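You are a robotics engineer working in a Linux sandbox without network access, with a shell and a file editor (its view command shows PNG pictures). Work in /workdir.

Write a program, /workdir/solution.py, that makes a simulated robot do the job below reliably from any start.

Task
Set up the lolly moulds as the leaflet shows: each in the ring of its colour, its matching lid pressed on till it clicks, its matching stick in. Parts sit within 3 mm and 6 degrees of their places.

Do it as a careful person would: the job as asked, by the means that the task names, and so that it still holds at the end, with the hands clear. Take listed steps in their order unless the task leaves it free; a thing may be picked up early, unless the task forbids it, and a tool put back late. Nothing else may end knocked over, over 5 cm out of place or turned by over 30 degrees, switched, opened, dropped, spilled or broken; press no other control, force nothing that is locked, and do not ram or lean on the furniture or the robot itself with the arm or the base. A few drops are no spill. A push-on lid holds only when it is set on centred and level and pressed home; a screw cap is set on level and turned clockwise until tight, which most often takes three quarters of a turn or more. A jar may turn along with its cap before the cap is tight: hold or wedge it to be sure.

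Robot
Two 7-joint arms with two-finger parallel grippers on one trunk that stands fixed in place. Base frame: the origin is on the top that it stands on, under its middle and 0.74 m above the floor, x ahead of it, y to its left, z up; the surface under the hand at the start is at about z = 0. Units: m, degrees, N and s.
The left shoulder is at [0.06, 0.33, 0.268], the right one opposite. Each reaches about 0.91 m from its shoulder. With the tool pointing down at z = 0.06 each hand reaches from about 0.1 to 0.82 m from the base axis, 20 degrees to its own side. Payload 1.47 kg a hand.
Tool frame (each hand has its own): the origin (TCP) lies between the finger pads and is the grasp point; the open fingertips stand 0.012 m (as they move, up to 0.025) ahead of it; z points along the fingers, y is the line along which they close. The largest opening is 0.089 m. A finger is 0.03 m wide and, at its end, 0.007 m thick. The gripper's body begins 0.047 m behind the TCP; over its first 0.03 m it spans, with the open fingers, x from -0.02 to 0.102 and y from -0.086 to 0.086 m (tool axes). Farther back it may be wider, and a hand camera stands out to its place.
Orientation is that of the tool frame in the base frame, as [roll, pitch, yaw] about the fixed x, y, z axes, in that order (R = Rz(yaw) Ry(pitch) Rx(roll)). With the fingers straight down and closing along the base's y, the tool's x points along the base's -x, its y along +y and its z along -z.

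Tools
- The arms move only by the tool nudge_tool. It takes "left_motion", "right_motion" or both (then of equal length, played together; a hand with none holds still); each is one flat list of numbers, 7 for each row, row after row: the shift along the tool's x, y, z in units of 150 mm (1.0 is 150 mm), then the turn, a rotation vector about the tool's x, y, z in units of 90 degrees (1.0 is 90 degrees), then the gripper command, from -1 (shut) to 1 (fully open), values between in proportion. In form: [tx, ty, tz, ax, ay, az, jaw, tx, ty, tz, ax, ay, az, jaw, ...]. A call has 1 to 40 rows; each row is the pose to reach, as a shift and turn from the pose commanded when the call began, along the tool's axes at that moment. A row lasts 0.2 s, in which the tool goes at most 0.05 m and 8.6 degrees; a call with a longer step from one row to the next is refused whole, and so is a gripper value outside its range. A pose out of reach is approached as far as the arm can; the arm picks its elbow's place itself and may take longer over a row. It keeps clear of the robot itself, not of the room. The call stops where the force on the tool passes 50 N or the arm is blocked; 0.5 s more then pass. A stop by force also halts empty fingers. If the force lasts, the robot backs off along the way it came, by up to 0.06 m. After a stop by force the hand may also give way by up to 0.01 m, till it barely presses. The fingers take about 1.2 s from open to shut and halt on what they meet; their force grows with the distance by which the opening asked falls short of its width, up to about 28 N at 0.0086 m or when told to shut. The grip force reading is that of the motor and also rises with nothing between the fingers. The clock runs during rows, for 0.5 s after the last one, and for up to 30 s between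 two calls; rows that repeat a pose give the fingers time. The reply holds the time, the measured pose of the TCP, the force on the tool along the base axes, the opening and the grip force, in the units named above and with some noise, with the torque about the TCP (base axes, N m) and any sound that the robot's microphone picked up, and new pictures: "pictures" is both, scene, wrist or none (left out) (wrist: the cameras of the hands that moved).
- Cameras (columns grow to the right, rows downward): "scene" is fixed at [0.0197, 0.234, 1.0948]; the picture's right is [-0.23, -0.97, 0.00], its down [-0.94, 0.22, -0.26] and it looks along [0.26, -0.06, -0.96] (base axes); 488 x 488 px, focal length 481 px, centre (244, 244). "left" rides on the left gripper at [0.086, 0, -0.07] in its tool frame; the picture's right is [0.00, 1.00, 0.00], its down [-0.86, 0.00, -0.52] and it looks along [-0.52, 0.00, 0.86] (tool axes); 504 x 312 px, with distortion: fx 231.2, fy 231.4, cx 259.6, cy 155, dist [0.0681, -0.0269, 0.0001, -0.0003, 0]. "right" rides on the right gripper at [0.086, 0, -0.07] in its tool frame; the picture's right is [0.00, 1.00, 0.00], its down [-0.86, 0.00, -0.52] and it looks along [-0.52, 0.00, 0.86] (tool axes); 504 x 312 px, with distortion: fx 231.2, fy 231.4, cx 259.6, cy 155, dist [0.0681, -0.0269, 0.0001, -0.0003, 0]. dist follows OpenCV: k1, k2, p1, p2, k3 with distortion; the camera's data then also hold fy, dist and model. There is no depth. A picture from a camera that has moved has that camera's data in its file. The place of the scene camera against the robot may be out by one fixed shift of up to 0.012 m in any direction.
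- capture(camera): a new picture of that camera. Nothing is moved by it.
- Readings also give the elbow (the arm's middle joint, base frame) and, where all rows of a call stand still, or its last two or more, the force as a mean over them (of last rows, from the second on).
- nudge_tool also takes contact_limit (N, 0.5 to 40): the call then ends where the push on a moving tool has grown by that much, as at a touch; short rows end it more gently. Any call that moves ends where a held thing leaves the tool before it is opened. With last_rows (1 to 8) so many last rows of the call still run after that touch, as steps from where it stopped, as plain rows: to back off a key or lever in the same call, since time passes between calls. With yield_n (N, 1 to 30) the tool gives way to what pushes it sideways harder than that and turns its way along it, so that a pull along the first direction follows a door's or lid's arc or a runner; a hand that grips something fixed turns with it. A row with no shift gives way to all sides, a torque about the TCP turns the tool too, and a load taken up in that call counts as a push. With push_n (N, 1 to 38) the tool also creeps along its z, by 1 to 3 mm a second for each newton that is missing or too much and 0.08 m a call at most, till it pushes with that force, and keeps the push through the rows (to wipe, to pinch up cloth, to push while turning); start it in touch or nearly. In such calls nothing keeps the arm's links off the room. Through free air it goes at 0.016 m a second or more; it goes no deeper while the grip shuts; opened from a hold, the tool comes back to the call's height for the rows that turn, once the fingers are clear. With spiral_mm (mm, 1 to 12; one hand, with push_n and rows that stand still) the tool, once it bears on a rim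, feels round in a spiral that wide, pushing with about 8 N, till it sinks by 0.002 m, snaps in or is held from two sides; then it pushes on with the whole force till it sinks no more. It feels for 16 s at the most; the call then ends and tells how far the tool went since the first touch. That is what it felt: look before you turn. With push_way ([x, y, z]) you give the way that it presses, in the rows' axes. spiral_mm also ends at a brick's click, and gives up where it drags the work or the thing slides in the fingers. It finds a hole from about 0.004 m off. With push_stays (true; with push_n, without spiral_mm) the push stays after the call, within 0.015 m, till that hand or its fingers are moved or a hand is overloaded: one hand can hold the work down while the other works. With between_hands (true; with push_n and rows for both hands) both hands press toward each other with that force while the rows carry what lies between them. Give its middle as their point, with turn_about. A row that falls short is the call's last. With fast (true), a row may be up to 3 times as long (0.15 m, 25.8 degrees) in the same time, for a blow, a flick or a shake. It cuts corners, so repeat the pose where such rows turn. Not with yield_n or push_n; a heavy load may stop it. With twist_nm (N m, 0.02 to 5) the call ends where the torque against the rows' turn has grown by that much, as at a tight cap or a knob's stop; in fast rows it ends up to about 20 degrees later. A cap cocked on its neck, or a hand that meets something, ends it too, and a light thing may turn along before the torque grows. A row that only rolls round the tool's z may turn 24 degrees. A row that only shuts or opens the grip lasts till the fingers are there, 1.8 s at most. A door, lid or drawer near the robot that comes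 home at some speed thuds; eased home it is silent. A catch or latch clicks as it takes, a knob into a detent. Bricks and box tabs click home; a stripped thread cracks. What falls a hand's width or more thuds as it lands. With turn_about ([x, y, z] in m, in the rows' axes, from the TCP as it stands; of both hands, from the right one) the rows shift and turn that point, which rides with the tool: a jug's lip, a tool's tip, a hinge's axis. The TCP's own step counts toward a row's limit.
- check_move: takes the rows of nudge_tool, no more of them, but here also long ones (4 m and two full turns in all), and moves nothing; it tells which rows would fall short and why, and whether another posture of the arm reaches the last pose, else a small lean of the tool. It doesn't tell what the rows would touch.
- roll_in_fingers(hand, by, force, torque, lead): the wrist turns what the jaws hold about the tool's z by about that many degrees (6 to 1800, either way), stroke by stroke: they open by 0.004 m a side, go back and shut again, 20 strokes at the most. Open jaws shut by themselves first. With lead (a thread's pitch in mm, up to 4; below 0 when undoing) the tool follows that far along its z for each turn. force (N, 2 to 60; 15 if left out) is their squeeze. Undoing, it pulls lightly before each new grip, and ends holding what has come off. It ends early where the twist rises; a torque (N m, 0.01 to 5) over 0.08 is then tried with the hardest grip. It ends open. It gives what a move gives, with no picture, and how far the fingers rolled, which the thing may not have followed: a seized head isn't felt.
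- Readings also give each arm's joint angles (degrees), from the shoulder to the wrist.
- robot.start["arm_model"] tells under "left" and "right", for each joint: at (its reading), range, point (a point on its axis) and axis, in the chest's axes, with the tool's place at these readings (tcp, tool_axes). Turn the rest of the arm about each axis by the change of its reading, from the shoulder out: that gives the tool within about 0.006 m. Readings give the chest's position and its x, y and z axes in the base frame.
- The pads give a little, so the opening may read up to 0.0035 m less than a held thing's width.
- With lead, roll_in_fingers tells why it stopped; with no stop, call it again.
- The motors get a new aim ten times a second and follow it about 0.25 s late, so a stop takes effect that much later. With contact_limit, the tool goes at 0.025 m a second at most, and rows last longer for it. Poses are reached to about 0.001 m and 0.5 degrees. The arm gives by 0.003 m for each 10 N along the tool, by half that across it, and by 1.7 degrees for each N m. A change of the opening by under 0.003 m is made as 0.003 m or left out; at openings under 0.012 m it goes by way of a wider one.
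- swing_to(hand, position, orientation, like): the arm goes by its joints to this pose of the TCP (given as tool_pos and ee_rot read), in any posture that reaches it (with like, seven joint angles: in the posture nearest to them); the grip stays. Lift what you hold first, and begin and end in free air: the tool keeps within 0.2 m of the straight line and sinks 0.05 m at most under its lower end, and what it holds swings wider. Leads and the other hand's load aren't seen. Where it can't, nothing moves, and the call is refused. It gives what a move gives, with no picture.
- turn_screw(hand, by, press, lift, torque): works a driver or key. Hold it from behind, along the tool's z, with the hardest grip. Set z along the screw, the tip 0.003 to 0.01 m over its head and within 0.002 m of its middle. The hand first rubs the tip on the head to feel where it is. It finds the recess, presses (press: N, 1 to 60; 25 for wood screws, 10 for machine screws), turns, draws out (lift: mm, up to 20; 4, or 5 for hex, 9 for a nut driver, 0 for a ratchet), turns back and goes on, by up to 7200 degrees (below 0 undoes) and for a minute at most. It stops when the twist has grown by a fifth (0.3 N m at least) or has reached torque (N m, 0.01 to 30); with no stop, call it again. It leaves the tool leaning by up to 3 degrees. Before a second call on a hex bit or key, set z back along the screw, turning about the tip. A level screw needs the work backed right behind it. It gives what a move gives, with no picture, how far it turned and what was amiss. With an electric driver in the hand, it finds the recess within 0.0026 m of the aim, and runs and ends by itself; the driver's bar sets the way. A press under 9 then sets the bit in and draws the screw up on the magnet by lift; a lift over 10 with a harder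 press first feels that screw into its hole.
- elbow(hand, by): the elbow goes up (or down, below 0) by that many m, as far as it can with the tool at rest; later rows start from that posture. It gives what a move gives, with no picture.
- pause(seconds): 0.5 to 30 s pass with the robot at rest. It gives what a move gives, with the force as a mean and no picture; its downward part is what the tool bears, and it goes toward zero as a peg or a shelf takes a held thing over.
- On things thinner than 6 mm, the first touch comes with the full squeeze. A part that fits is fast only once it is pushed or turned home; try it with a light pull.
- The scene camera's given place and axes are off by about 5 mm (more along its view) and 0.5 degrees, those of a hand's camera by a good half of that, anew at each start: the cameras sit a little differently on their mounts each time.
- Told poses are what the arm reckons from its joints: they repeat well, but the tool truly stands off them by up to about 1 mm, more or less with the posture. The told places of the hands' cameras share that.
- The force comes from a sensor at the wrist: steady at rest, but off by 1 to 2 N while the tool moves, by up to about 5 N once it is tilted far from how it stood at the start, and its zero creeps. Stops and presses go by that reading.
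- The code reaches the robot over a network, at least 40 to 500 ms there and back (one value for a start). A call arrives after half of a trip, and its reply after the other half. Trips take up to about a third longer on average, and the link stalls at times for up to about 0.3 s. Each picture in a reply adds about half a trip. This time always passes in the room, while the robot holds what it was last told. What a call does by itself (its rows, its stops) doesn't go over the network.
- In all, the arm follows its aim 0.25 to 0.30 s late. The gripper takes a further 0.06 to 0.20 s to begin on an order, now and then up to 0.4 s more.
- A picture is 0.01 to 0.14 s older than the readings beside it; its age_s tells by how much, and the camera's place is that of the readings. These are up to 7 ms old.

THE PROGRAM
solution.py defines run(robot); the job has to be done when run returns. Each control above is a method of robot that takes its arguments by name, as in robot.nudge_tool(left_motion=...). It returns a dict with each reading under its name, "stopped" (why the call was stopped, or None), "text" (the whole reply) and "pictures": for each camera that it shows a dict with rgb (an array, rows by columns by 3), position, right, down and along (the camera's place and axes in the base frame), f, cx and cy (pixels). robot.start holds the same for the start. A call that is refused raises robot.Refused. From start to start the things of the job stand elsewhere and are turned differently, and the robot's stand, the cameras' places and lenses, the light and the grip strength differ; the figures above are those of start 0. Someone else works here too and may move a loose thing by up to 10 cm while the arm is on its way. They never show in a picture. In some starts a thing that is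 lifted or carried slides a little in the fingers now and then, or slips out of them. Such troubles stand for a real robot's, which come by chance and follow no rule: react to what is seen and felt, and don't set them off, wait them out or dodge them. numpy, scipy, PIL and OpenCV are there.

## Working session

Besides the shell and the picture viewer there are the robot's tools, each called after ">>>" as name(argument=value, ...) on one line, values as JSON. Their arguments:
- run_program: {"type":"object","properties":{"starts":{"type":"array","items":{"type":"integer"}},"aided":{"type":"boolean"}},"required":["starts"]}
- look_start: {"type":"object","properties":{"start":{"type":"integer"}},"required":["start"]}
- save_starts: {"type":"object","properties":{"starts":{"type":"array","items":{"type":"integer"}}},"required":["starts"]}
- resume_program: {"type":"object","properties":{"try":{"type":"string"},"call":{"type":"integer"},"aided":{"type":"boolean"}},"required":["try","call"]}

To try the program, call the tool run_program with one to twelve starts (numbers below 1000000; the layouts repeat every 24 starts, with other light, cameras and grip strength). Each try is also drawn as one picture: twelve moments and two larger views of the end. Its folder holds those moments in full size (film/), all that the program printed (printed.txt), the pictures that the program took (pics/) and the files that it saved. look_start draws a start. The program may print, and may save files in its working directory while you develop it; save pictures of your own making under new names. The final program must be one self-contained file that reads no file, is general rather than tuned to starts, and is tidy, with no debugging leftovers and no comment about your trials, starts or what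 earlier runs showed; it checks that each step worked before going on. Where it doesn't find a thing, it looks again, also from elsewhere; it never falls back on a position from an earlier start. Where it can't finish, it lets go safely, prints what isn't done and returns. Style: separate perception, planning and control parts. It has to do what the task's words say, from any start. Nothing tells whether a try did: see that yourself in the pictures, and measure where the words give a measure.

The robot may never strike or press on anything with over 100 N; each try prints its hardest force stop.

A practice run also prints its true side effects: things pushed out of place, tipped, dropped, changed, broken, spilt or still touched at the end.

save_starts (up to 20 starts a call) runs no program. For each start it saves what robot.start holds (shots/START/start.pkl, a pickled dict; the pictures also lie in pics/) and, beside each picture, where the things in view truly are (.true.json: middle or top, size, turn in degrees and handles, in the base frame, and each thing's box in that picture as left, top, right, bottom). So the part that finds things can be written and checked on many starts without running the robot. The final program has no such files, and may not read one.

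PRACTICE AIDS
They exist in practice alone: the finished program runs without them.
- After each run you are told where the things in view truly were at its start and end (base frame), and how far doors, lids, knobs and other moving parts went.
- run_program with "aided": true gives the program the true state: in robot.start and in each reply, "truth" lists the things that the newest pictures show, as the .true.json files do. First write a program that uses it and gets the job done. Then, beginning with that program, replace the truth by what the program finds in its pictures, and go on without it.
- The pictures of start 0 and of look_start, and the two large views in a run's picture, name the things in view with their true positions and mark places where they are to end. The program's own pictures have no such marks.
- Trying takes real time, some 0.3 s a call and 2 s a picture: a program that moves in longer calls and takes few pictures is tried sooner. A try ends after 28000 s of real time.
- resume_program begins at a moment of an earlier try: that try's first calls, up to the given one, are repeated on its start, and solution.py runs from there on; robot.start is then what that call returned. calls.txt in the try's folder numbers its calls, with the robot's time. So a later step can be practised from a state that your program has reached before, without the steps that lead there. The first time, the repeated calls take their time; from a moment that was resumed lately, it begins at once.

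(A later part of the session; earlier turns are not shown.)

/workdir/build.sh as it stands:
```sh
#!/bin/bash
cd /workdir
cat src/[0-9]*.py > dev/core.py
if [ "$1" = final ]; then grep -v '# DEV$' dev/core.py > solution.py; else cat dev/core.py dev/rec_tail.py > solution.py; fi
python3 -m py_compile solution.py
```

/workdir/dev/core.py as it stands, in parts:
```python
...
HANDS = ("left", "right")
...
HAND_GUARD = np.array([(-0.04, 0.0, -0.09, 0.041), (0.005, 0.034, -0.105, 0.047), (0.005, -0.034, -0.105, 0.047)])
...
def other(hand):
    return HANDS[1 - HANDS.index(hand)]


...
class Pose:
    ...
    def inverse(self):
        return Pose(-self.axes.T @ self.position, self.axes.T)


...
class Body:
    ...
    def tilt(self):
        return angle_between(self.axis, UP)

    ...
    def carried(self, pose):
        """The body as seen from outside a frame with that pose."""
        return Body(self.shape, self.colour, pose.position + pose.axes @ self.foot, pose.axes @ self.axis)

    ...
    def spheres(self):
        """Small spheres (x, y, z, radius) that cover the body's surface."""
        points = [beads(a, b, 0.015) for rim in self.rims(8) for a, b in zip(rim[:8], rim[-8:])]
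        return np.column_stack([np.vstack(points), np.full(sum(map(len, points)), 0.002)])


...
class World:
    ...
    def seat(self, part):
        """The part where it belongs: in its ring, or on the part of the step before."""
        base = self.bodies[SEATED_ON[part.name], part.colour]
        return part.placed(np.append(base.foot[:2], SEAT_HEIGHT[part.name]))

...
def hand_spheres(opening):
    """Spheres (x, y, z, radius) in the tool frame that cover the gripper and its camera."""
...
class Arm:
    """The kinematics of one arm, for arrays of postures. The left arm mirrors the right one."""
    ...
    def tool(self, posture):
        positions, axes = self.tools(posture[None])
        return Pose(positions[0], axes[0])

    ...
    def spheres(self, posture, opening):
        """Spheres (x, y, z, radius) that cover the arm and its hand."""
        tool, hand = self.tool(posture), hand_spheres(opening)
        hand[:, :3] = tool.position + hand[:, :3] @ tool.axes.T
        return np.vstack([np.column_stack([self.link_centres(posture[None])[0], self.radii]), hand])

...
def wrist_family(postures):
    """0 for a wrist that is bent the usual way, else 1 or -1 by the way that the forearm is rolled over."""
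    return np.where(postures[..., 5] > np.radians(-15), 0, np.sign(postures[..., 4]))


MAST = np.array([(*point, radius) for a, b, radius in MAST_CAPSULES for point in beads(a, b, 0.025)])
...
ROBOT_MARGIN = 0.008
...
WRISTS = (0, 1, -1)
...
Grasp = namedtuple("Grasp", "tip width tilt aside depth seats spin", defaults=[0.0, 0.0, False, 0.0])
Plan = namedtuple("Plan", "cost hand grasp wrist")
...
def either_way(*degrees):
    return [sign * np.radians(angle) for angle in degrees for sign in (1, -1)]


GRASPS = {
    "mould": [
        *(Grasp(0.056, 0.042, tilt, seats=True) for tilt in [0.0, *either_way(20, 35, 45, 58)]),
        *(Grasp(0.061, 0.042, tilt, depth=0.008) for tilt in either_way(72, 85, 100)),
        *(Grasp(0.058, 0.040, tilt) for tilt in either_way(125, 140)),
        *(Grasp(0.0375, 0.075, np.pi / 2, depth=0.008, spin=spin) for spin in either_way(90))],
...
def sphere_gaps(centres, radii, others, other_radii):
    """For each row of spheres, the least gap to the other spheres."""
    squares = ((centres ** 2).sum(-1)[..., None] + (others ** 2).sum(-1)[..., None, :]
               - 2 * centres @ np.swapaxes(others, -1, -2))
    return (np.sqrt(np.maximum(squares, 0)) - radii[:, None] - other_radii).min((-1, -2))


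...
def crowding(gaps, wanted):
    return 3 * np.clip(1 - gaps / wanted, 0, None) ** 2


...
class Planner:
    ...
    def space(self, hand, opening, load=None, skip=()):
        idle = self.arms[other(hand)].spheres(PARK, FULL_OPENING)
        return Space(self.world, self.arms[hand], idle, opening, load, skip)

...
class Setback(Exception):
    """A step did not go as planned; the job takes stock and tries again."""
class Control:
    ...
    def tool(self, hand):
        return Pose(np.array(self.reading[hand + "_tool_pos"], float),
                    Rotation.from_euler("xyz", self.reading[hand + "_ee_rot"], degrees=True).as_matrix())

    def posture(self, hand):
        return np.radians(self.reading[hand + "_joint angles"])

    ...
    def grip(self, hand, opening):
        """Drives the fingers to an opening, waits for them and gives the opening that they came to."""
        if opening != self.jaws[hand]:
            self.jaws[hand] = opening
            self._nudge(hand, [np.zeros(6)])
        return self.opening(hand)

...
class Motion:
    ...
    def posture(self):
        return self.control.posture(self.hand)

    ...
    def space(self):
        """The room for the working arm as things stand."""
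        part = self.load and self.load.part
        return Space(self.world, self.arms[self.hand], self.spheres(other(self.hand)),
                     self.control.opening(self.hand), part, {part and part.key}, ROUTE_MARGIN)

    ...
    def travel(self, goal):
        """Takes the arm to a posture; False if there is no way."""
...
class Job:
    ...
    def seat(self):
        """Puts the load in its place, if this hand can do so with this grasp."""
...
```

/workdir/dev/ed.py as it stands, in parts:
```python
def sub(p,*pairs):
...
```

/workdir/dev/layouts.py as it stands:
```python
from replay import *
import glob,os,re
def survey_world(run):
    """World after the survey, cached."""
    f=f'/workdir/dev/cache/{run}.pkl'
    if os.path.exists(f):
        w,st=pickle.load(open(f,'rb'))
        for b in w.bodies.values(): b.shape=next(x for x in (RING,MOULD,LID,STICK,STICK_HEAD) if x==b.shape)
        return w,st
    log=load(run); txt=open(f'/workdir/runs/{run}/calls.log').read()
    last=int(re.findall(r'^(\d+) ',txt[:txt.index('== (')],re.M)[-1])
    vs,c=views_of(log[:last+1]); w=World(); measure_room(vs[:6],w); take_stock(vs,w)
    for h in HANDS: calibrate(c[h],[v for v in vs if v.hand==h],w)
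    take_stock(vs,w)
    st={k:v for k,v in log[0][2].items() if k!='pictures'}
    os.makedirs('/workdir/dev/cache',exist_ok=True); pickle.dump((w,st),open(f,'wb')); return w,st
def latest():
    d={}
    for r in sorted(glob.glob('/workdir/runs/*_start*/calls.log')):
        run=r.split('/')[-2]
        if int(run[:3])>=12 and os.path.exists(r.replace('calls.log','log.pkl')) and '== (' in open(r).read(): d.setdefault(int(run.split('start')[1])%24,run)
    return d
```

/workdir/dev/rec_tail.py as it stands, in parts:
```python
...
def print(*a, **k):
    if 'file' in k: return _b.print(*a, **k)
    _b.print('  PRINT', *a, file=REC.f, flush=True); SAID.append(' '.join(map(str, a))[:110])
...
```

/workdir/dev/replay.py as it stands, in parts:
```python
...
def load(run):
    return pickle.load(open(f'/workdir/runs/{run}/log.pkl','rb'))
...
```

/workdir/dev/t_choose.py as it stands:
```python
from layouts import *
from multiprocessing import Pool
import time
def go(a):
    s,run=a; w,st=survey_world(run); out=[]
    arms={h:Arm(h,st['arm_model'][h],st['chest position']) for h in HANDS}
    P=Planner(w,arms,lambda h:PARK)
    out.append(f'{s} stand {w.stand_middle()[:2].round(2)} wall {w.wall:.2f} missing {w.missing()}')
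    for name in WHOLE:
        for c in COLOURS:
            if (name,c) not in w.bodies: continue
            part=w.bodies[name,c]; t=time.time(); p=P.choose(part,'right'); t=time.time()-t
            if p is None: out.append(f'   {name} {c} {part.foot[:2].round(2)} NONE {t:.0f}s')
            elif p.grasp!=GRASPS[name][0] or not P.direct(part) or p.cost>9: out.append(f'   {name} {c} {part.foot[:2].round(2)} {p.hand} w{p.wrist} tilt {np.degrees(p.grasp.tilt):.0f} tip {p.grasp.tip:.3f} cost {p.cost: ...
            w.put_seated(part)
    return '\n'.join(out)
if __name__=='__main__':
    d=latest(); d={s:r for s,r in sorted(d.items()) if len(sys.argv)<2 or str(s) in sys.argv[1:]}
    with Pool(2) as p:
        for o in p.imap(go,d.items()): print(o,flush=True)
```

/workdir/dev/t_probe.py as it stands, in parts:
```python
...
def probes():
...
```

View /workdir/dev/a.png

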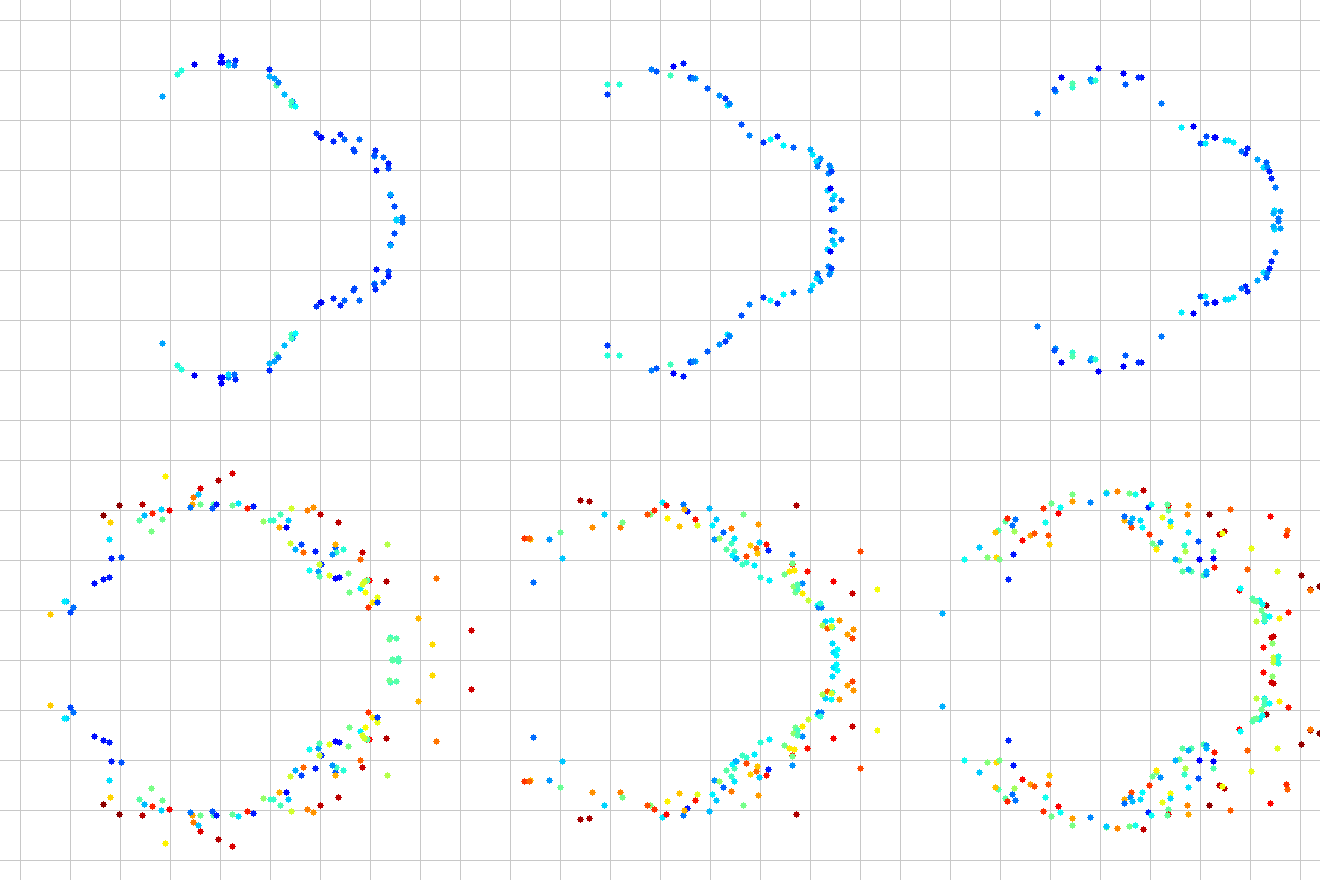

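```bash
cd /workdir/dev && cat > t_probe2.py <<'E'
from t_probe import *
from collections import defaultdict
D,C,arm,ql=probes()
R=defaultdict(list)
for w,A,p,d,b in D:
    if not b: continue
    hs=hand_spheres(w); P=p+hs[:,:3]@A.T
    g=np.linalg.norm(P-np.column_stack([np.tile(arm.shoulder[:2],(len(P),1)),np.clip(P[:,2],0,0.2)]),axis=1)-hs[:,3]; k=g.argmin()
    h=np.abs(hs[k]*1000).round()
    R[(w,*h)].append((round(P[k,2]*1000),round(g[k]*1000)))
for k,v in sorted(R.items()): print(*k,' '.join(f'{a}:{b}' for a,b in sorted(v)))
E
python3 t_probe2.py
```

```text
0.034 0.0 40.0 90.0 22.0 121:87 122:87 122:89 126:88 127:89 127:90 135:87 145:81 147:77 149:77 152:74 153:77 153:77 154:69 156:79 159:70 160:77 167:77 175:81 176:79 180:79 187:80 189:77 192:73 199:77 200:74 209:79 210:79
0.034 0.0 42.0 62.0 18.0 89:93 147:79
0.034 7.0 44.0 37.0 12.0 77:68 97:82 100:79 106:72 136:75 137:81 146:72 148:83 156:68 158:69 159:77
0.034 11.0 21.0 21.0 4.0 24:69 30:72 33:73 61:86 65:71 96:76 101:68
0.034 86.0 0.0 73.0 25.0 101:74 105:69 106:63 109:76 110:62 113:65 113:72 115:69 116:55 116:70 123:73 126:53 126:61 127:69 131:74 133:70 134:63 136:63 136:67 137:69 137:70 138:66 139:69 140:55 140:68 143:55 146:70 147:63 148:69 151:62 151:63 151:70 152:71 153:61 156:62 158:69 160:63 160:64 161:68 163:69 166:53 166:55 166:66 167:67 169:54 169:66 179:70 196:64 199:82
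0.06 0.0 40.0 90.0 22.0 113:78
0.06 7.0 57.0 41.0 12.0 74:72 74:85 79:76 80:89 81:66 81:87 88:75 89:70 92:77 94:74 95:75 96:79 96:80 98:72 99:73 101:66 106:76 106:82 108:74 110:72 111:74 112:78 116:76 117:70 118:74 119:77 120:69 122:72 126:74 127:74 130:72 130:72 133:72 134:71 136:63 141:76 144:74 148:79 149:73 152:72 154:79 156:76 159:73 161:76 164:71 166:64 166:75 172:68
0.06 11.0 34.0 17.0 4.0 44:75 57:72 95:75 104:71 105:69
0.06 86.0 0.0 73.0 25.0 105:65 111:73 116:62 117:64 120:54 120:68 120:73 126:71 131:62 135:66 135:72 137:64 140:60 140:70 140:75 143:80 144:72 146:67 148:65 150:70 152:62 153:73 154:64 158:62 162:67 164:63 165:67 165:69 166:68 169:58 174:59
0.089 7.0 72.0 50.0 12.0 72:87 78:73 80:74 81:75 82:66 83:74 83:80 84:68 84:74 85:78 90:76 91:73 92:76 93:63 93:77 96:71 97:66 103:73 104:69 107:71 107:72 109:71 112:69 115:71 118:74 123:72 123:74 124:60 124:73 125:70 129:72 130:67 131:67 140:71 142:72 146:66 148:68 153:69 153:70 156:64 156:71 157:72 160:68 164:67 166:66 169:68 170:74 174:67 181:63 199:70
0.089 11.0 48.0 8.0 4.0 35:78 57:80 58:85 67:71 69:80 84:80 100:63 106:65 110:62 132:66
0.089 86.0 0.0 73.0 25.0 86:83 98:76 103:58 105:65 110:75 111:61 112:75 114:58 116:58 116:68 116:68 117:73 118:63 119:62 119:73 123:60 124:72 126:59 126:65 127:69 130:64 131:76 132:72 132:75 134:61 134:65 134:71 140:62 142:66 148:66 149:63 150:77 154:70 154:77 156:71 159:65 163:61 169:79
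```

```bash
cd /workdir/dev && cat > t_probe3.py <<'E'
from t_probe import *
from scipy.optimize import least_squares
D,C,arm,ql=probes()
D=[x for x in D if x[2][2]<0.135]
o=arm.spheres(ql,0.089)[:len(arm.links)]; up=o[(arm.links>0)&(arm.links<4)]
zs=np.arange(0.018,0.22,0.01)
O=np.vstack([np.column_stack([np.tile(arm.shoulder[:2],(len(zs),1)),zs]),up[:,:3]])
L=np.array([(O-p)@A for w,A,p,d,b in D]); L[...,1]=np.abs(L[...,1])
H=np.array([np.min(np.linalg.norm(l[:,None]-hand_spheres(x[0])[:,:3],axis=2)-hand_spheres(x[0])[:,3],1) for l,x in zip(L,D)])
B=np.array([x[4] for x in D])
def gaps(p):
    R=np.append(np.interp(zs,[0.02,0.12,0.22],p[:3]),up[:,3]+p[3])
    g=np.min([H]+[np.linalg.norm(L-s[:3],axis=2)-s[3] for s in p[4:].reshape(-1,4)],0)
    return (g-R).min(1)
rng=np.random.default_rng(0)
for n in (0,1,2,3,4):
    best=None
    for k in range(12 if n else 1):
        p0=np.concatenate([[.07,.068,.068,.015]]+[[rng.uniform(-.04,.06),rng.uniform(0,.05),rng.uniform(-.2,-.05),.04] for _ in range(n)])
        r=least_squares(gaps,p0,loss='soft_l1',f_scale=0.005,x_scale=0.01,max_nfev=60)
        if best is None or r.cost<best.cost: best=r
    g=gaps(best.x); print(n,(best.x*1000).round(),'\n  body',(np.percentile(g[B],[0,5,50,95,99,100])*1000).round(),'arm',(np.percentile(g[~B],[0,5,50,95,99,100])*1000).round())
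E
timeout 550 python3 t_probe3.py
```

```text
0 [83. 71. 63. 26.] 
  body [-19. -12.  -0.  12.  15.  19.] arm [-21. -16.   1.  16.  27.  34.]
1 [  81.   70.   61.    9.    4.    9. -270.   35.] 
  body [-18. -11.   1.  13.  16.  20.] arm [-13.  -9.  -0.  10.  13.  18.]
2 [  81.   67.   62.    8.    1.    4. -269.   39.    3.   59.  -67.   20.] 
  body [-15.  -9.   0.   7.  10.  12.] arm [-12.  -7.  -0.  10.  14.  20.]
3 [  81.   67.   62.    8.   10.   67. -106.   12.    1.   68.  -58.   11.    1.    1. -272.   40.] 
  body [-15.  -9.   0.   7.  10.  12.] arm [-12.  -7.  -0.   9.  14.  16.]
4 [  81.   67.   62.    7.   19.  113. -159.  -35.    3.   60.  -67.   18.   -0.   -2. -269.   43.  123.    2.  -93.   -9.] 
  body [-15.  -9.   0.   7.  11.  12.] arm [-11.  -7.  -0.   9.  14.  19.]
```

```bash
cd /workdir/dev && cat ed.py && python3 - <<'E'
from ed import sub
sub('m',("""    (0, (0, 0, -0.25), (0, 0, -0.05), 0.048), (1, (0, 0, 0), (0, 0.05, 0), 0.052),
""","""    (0, (0, 0, -0.25), (0, 0, -0.21), 0.069), (0, (0, 0, -0.17), (0, 0, -0.13), 0.061),
    (0, (0, 0, -0.09), (0, 0, -0.05), 0.056), (1, (0, 0, 0), (0, 0.05, 0), 0.052),
"""),("HAND_GUARD = np.array([(-0.04, 0.0, -0.09, 0.041), (0.005, 0.034, -0.105, 0.047), (0.005, -0.034, -0.105, 0.047)])",
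"""HAND_GUARD = np.array([(-0.04, 0.0, -0.09, 0.041), (0.005, 0.034, -0.105, 0.047), (0.005, -0.034, -0.105, 0.047),
                       (0.003, 0.059, -0.067, 0.020), (0.003, -0.059, -0.067, 0.020)])"""))
E
cd .. && ./build.sh && cd dev && cat > t_probe4.py <<'E'
from t_probe import *
import glob
D,C,arm,ql=probes()
for name,G0 in (('all',HAND_GUARD),('knuckle',HAND_GUARD[3:]),('no back',HAND_GUARD[1:])):
  for bd in (True,):
    G=[]
    for w,A,p,d,b in D:
        if b!=bd: continue
        hs=np.vstack([hand_spheres(w),G0]); P=p+hs[:,:3]@A.T; o=arm.spheres(ql,0.089)
        G.append(sphere_gaps(P[None],hs[:,3],o[:,:3],o[:,3])[0]-ROBOT_MARGIN)
    print(name,bd,(np.percentile(G,[0,5,25,50,75,90,95,99,100])*1000).round())
good=[]
for f in sorted(glob.glob('moves/*.pkl')):
    st,rows=pickle.load(open(f,'rb'))
    arms={h:Arm(h,st['arm_model'][h],st['chest position']) for h in HANDS}
    seen=[]
    for r in rows:
        q=r['b'] if r['ok'] else r['like']
        if q is None: continue
        a=arms[r['h']]; t=a.tool(q); res=[]
        own=a.spheres(q,r['w'])[:len(a.links)]; oth=arms[other(r['h'])].spheres(r['o'],0.089)
        for G0 in (HAND_GUARD[3:],HAND_GUARD[:1],HAND_GUARD[1:3]):
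            hs=np.vstack([hand_spheres(r['w']),G0]) if G0[0,3]<.03 else G0; P=t.position+hs[:,:3]@t.axes.T
            res.append([round(1000*(sphere_gaps(P[None],hs[:,3],o[:,:3],o[:,3])[0]-ROBOT_MARGIN)) for o in (own[a.links==0],own[(a.links>0)&(a.links<4)],oth,MAST)])
        if (r['body'] or not r['ok']) and np.min(res)<25:
            if any(np.abs(t.axes-s).max()<0.1 for s in seen): continue
            seen.append(t.axes); print(f[6:-4],r['n'],'body' if r['body'] else 'refused',res)
        elif r['ok'] and np.min(res)<5: good.append(res)
good=np.array(good); print(len(good)); print(np.sort(good,0)[:5].transpose(1,2,0))
E
python3 t_probe4.py
```

```text
def sub(p,*pairs):
    p='/workdir/src/'+{'m':'10_model','v':'20_perception','p':'30_planning','c':'40_control','o':'45_motion','j':'50_job'}[p]+'.py'
    s=open(p).read()
    for pair in pairs:
        if len(pair)==2:
            a,b=pair; assert a in s,(p,a); s=s.replace(a,b)
        else:
            a,e,b=pair; i=s.index(a); j=s.index(e,i+1) if e else len(s); s=s[:i]+b+s[j:]
    open(p,'w').write(s)
all True [-20. -12.  -6.  -1.   3.   6.   7.  10.  11.]
knuckle True [-15.  -8.  -4.   0.   3.   6.   8.  11.  12.]
no back True [-20. -12.  -6.  -1.   3.   6.   7.  10.  11.]
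013_start13 148 refused [[33, 24, 312, 142], [-1, -14, 395, 197], [30, 17, 332, 140]]
013_start13 150 refused [[20, 20, 329, 136], [5, -7, 388, 188], [23, 8, 326, 138]]
016_start16 125 refused [[391, 372, 15, 145], [444, 424, -29, 193], [381, 366, 12, 149]]
016_start16 129 refused [[364, 331, 10, 135], [439, 386, -31, 187], [375, 322, 6, 132]]
016_start16 192 refused [[28, 25, 558, 382], [7, -4, 533, 352], [27, 13, 568, 387]]
016_start17 86 body [[22, 21, 467, 312], [22, -4, 460, 294], [41, 16, 457, 317]]
016_start17 254 refused [[39, 29, 331, 174], [-3, -16, 410, 229], [40, 28, 347, 175]]
016_start19 160 refused [[17, 15, 345, 161], [0, -12, 394, 201], [18, 3, 338, 165]]
016_start19 163 refused [[28, 18, 348, 161], [-5, -19, 403, 212], [26, 11, 341, 164]]
016_start19 170 refused [[7, 6, 341, 165], [8, -3, 384, 191], [11, -6, 337, 169]]
016_start19 246 refused [[26, 24, 573, 388], [8, -3, 550, 362], [26, 11, 585, 388]]
016_start19 275 refused [[25, 17, 309, 149], [-4, -17, 417, 235], [23, 9, 362, 176]]
016_start19 283 refused [[14, 14, 309, 136], [3, -9, 417, 239], [16, 0, 362, 184]]
016_start20 105 refused [[19, 19, 518, 347], [18, -12, 493, 318], [42, 15, 504, 350]]
016_start20 106 refused [[12, 6, 513, 354], [23, -5, 488, 317], [36, 7, 512, 359]]
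016_start20 110 refused [[15, 12, 490, 318], [21, -8, 530, 348], [39, 11, 484, 322]]
016_start22 67 body [[29, 28, 349, 179], [21, -4, 398, 217], [45, 20, 341, 184]]
016_start23 144 refused [[7, 6, 321, 141], [-8, -22, 408, 199], [11, -6, 346, 140]]
017_start13 178 refused [[3, 2, 351, 169], [56, 50, 331, 137], [8, -10, 337, 171]]
017_start13 180 refused [[7, 6, 332, 134], [58, 52, 345, 178], [9, -8, 326, 138]]
017_start13 183 refused [[-4, -5, 326, 135], [51, 45, 356, 188], [6, -13, 322, 138]]
017_start13 186 refused [[-3, -1, 325, 137], [21, 12, 370, 167], [10, -7, 320, 141]]
017_start13 188 refused [[3, 7, 316, 107], [16, 6, 392, 213], [14, -3, 329, 161]]
017_start13 189 refused [[-5, -5, 334, 119], [25, 16, 385, 210], [8, -9, 324, 153]]
017_start16 188 refused [[5, 3, 541, 350], [58, 52, 574, 398], [10, -7, 536, 352]]
017_start16 190 refused [[5, 4, 563, 374], [23, 14, 541, 360], [14, -3, 561, 369]]
017_start16 211 refused [[1, -1, 518, 341], [56, 49, 614, 421], [9, -9, 552, 361]]
017_start16 217 body [[0, 42, 560, 313], [2, 67, 597, 351], [-9, 45, 550, 319]]
017_start16 232 refused [[-7, -10, 555, 355], [42, 35, 555, 378], [7, -11, 546, 357]]
017_start16 238 refused [[-7, -9, 549, 353], [39, 31, 602, 406], [8, -10, 540, 353]]
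017_start16 273 refused [[12, 9, 510, 327], [62, 56, 616, 426], [13, -4, 560, 368]]
017_start23 208 refused [[1, -1, 569, 351], [51, 45, 619, 421], [4, -15, 559, 361]]
017_start23 210 refused [[-1, -3, 559, 360], [51, 44, 625, 414], [3, -16, 562, 356]]
017_start4 146 body [[3, 48, 348, 86], [50, 104, 368, 115], [-10, 46, 333, 98]]
017_start5 119 refused [[-4, 42, 526, 306], [104, 122, 585, 390], [52, 67, 522, 335]]
018_start17 114 body [[511, 375, 12, 243], [496, 405, 69, 255], [497, 389, 17, 244]]
018_start17 184 body [[12, 42, 478, 279], [68, 99, 584, 371], [15, 35, 531, 339]]
018_start17 199 body [[482, 375, 11, 238], [552, 435, 18, 293], [488, 382, 24, 238]]
018_start20 106 body [[7, 29, 514, 310], [68, 96, 624, 401], [14, 32, 577, 365]]
018_start20 121 body [[4, 31, 490, 273], [62, 88, 495, 298], [6, 24, 473, 279]]
018_start5 360 refused [[38, 10, 341, 205], [61, 35, 449, 302], [54, 22, 396, 246]]
195
[[[ -6  -6  -5  -4  -2]
  [  1   3   3   3   3]
  [ -2   3   3   3   3]
  [  3   4   4  55  56]]

 [[ -7  -7  -7  -7  -6]
  [ -4  -3  -3  -3  -3]
  [  2   3  20  20  26]
  [ 53  71  72  83  83]]

 [[-13 -13 -12 -12 -11]
  [ -4  -4  -4  -3  -3]
  [-13 -13 -13 -11 -10]
  [ 31  48  48  91  91]]]
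```

```bash
cd /workdir/dev && python3 - <<'E'
from ed import sub
sub('m',("(0, 0, -0.21), 0.069), (0, (0, 0, -0.17), (0, 0, -0.13), 0.061)","(0, 0, -0.21), 0.072), (0, (0, 0, -0.17), (0, 0, -0.13), 0.066)"),
 ("(0, 0, -0.05), 0.056)","(0, 0, -0.05), 0.061)"))
sub('p',("""# Costs: of a plan that needs no bettering, of a pick that a stopover should replace, of a plan that is a last choice.
EASY, CRAMPED, AWKWARD = 6.0, 11.0, 15.0
""","""# Costs: of a plan that needs no bettering, of a pick that a stopover should replace, of each radian of a grasp's tilt.
EASY, CRAMPED, TILT_COST = 6.0, 11.0, 4.0
"""),
("        for grasp in (grasp for grasp in GRASPS[part.name] if grasp.seats):","    def free_spots","""        for grasp, wrist in product((grasp for grasp in GRASPS[part.name] if grasp.seats), WRISTS):
            handicap = TILT_COST * abs(grasp.tilt)
            for hand in HANDS:
                picks = self.picks(hand, part, grasp, wrist)
                placings = picks and self.placings(hand, part.carried(picks[0].work.inverse()), grasp, wrist, seat)
                if placings:
                    cost = picks[0].cost + placings[0].cost + handicap + 0.8 * (hand != active)
                    plans.append(Plan(cost, hand, grasp, wrist))
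            if plans and min(plans).cost < EASY + handicap:
                break
        return min(plans, default=None)

"""),
("stroke.cost + 4 * abs(grasp.tilt)","stroke.cost + TILT_COST * abs(grasp.tilt)"),
("4 * crowding(gaps, 0.01)","4 * crowding(gaps, 0.01 + 0.003 * len(self.world.tried))"),
("""either_way(35, 50, 65, 80, 95, 110, 125, 140, 160))],""","""either_way(35, 50, 65, 80, 95, 110, 125, 140, 160)),
        *(Grasp(0.007, 0.014, np.pi / 2, depth=depth, spin=spin)
          for depth in (-0.011, -0.0155, -0.019) for spin in either_way(90))],"""))
E
cat >> rec_tail.py <<'E'


DROP = 0.0
_seat = Job.seat
def _drop_seat(self):
    m = self.motion; part = m.load.part
    if not hasattr(self, 'rng'):
        self.rng = np.random.default_rng(int(self.control.robot.start['pictures']['left']['rgb'].sum()) + SEED); self.dropped = set()
    if part.key not in self.dropped and m.load.grasp.seats:
        self.dropped.add(part.key)
        if self.rng.random() < DROP:
            st = self.planner.placings(m.hand, part, m.load.grasp, wrist_family(m.posture()), self.world.seat(part))
            share = self.rng.uniform(-0.35, 1.0)
            if st and share > 0:
                q = m.posture() + share * (st[0].posture - m.posture())
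                if m.space().gaps(q[None])[0] > 0: m.travel(q)
            self.control.grip(m.hand, m.load.grasp.width + 0.008); self.control.grip(m.hand, 0.0)
            raise Setback('TESTDROP %s' % m.tool().position.round(3))
    return _seat(self)
Job.seat = _drop_seat
SEED = 0
E
cd .. && cat > build.sh <<'E'
#!/bin/bash
cd /workdir
cat src/[0-9]*.py > dev/core.py
if [ "$1" = final ]; then grep -v '# DEV$' dev/core.py > solution.py; else cat dev/core.py dev/rec_tail.py > solution.py; fi
if [ "$1" = drop ]; then echo "DROP = $2; SEED = ${3:-0}" >> solution.py; fi
python3 -m py_compile solution.py
E
./build.sh && cd dev && timeout 570 python3 t_choose.py 2>&1 | grep -v "missing \[\]"
```

```text
   mould yellow [0.18 0.42] left w0 tilt 20 tip 0.056 cost 5.5 direct True 1s
   mould blue [0.26 0.36] right w0 tilt 20 tip 0.056 cost 3.7 direct True 2s
   mould purple [0.18 0.23] right w0 tilt 20 tip 0.056 cost 4.3 direct True 2s
   mould yellow [0.13 0.18] left w0 tilt 20 tip 0.056 cost 4.9 direct True 1s
   lid yellow [ 0.56 -0.03] left w0 tilt -12 tip 0.016 cost 1.8 direct False 8s
   lid blue [0.09 0.  ] right w0 tilt 35 tip 0.019 cost 5.4 direct False 6s
   mould yellow [0.15 0.23] right w0 tilt -20 tip 0.056 cost 4.8 direct True 2s
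   mould blue [0.2  0.22] right w0 tilt 20 tip 0.056 cost 4.5 direct True 2s
   lid red [ 0.11 -0.46] right w0 tilt -35 tip 0.019 cost 3.8 direct False 8s
   lid green [ 0.01 -0.2 ] right w0 tilt -35 tip 0.019 cost 4.3 direct False 8s
   mould red [0.37 0.32] left w0 tilt 20 tip 0.056 cost 5.6 direct True 2s
   mould orange [0.18 0.42] left w0 tilt 20 tip 0.056 cost 5.9 direct True 1s
   mould green [0.25 0.3 ] right w0 tilt 20 tip 0.056 cost 3.9 direct True 3s
   mould purple [0.09 0.5 ] left w0 tilt 20 tip 0.056 cost 5.9 direct True 2s
   lid red [ 0.13 -0.06] left w1 tilt 0 tip 0.015 cost 18.6 direct True 2s
   lid green [ 0.18 -0.2 ] left w0 tilt 0 tip 0.015 cost 10.3 direct True 1s
   stick red [ 0.39 -0.07] left w0 tilt 20 tip 0.080 cost 5.6 direct True 2s
   mould orange [0.17 0.23] right w0 tilt 20 tip 0.056 cost 5.0 direct True 2s
   mould blue [0.22 0.32] right w0 tilt 20 tip 0.056 cost 4.7 direct True 2s
   mould green [0.25 0.46] left w0 tilt 20 tip 0.056 cost 4.8 direct True 2s
   mould blue [0.24 0.37] right w0 tilt 20 tip 0.056 cost 3.9 direct True 3s
   lid red [0.08 0.19] left w0 tilt -35 tip 0.019 cost 4.0 direct False 8s
   mould orange [0.11 0.19] left w0 tilt 20 tip 0.056 cost 5.8 direct True 1s
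   lid purple [ 0.12 -0.21] left w0 tilt -35 tip 0.019 cost 3.9 direct False 8s
   mould red [0.11 0.51] left w0 tilt 20 tip 0.056 cost 4.9 direct True 2s
   mould green [0.38 0.49] left w0 tilt 20 tip 0.056 cost 4.9 direct True 1s
   mould blue [0.21 0.38] right w0 tilt 20 tip 0.056 cost 3.5 direct True 2s
   stick green [ 0.39 -0.11] right w0 tilt 20 tip 0.080 cost 4.0 direct True 2s
   lid yellow [ 0.14 -0.41] right w0 tilt -35 tip 0.019 cost 5.3 direct False 6s
   mould purple [0.07 0.19] left w0 tilt 20 tip 0.056 cost 7.1 direct True 1s
   lid blue [0.2  0.27] left w1 tilt 0 tip 0.015 cost 9.8 direct True 1s
   mould purple [0.07 0.2 ] left w0 tilt -20 tip 0.056 cost 6.4 direct True 2s
   lid orange [ 0.08 -0.21] right w0 tilt -35 tip 0.019 cost 3.9 direct False 8s
   mould green [0.18 0.48] left w0 tilt 20 tip 0.056 cost 5.1 direct True 2s
   mould blue [0.09 0.52] left w0 tilt 20 tip 0.056 cost 6.2 direct True 2s
   mould purple [0.08 0.18] left w0 tilt 20 tip 0.056 cost 6.0 direct True 1s
   mould blue [0.1  0.19] left w0 tilt 20 tip 0.056 cost 6.6 direct True 1s
   lid purple [ 0.05 -0.18] right w1 tilt 0 tip 0.015 cost 10.8 direct True 1s
   mould purple [ 0.37 -0.07] right w0 tilt 20 tip 0.056 cost 4.7 direct True 2s
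   lid green [ 0.09 -0.23] right w0 tilt -35 tip 0.019 cost 5.8 direct False 6s
   lid blue [ 0.15 -0.42] right w0 tilt -35 tip 0.019 cost 3.8 direct False 7s
   mould red [0.21 0.39] right w0 tilt 20 tip 0.056 cost 5.5 direct True 2s
   mould yellow [0.38 0.27] left w0 tilt 20 tip 0.056 cost 5.6 direct True 2s
   mould blue [0.18 0.33] right w0 tilt 35 tip 0.056 cost 7.2 direct True 2s
   lid red [ 0.21 -0.38] right w1 tilt 0 tip 0.015 cost 9.2 direct True 1s
   lid purple [ 0.05 -0.16] right w-1 tilt 0 tip 0.015 cost 11.0 direct True 1s
   stick yellow [ 0.38 -0.16] left w0 tilt 20 tip 0.080 cost 5.4 direct True 1s
   mould green [0.48 0.17] right w0 tilt 20 tip 0.056 cost 4.4 direct True 1s
   mould purple [0.2  0.44] right w0 tilt 20 tip 0.056 cost 5.2 direct True 2s
   lid red [ 0.11 -0.16] left w0 tilt -22 tip 0.017 cost 3.1 direct False 10s
   lid red [ 0.11 -0.22] left w-1 tilt 45 tip 0.020 cost 5.0 direct False 7s
   lid yellow [ 0.13 -0.43] right w0 tilt -35 tip 0.019 cost 3.9 direct False 6s
   mould red [0.08 0.19] left w0 tilt 20 tip 0.056 cost 5.5 direct True 1s
   mould green [0.16 0.37] left w0 tilt -35 tip 0.056 cost 7.8 direct True 3s
   mould blue [0.24 0.4 ] right w0 tilt 20 tip 0.056 cost 3.4 direct True 2s
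   mould orange [0.12 0.52] left w0 tilt 20 tip 0.056 cost 4.8 direct True 2s
   mould green [0.22 0.29] right w0 tilt 20 tip 0.056 cost 3.8 direct True 2s
   lid red [0.54 0.03] left w0 tilt -12 tip 0.016 cost 1.9 direct False 8s
   mould green [0.12 0.23] left w0 tilt -20 tip 0.056 cost 6.4 direct True 2s
   lid red [ 0.08 -0.44] right w0 tilt -35 tip 0.019 cost 5.0 direct False 7s
   lid yellow [ 0.41 -0.34] right w0 tilt -12 tip 0.016 cost 2.2 direct False 8s
   lid green [ 0.05 -0.22] right w0 tilt 45 tip 0.020 cost 6.7 direct False 6s
```

```bash
cd /workdir && ./build.sh drop 0.4
```

```text
(no output)
```

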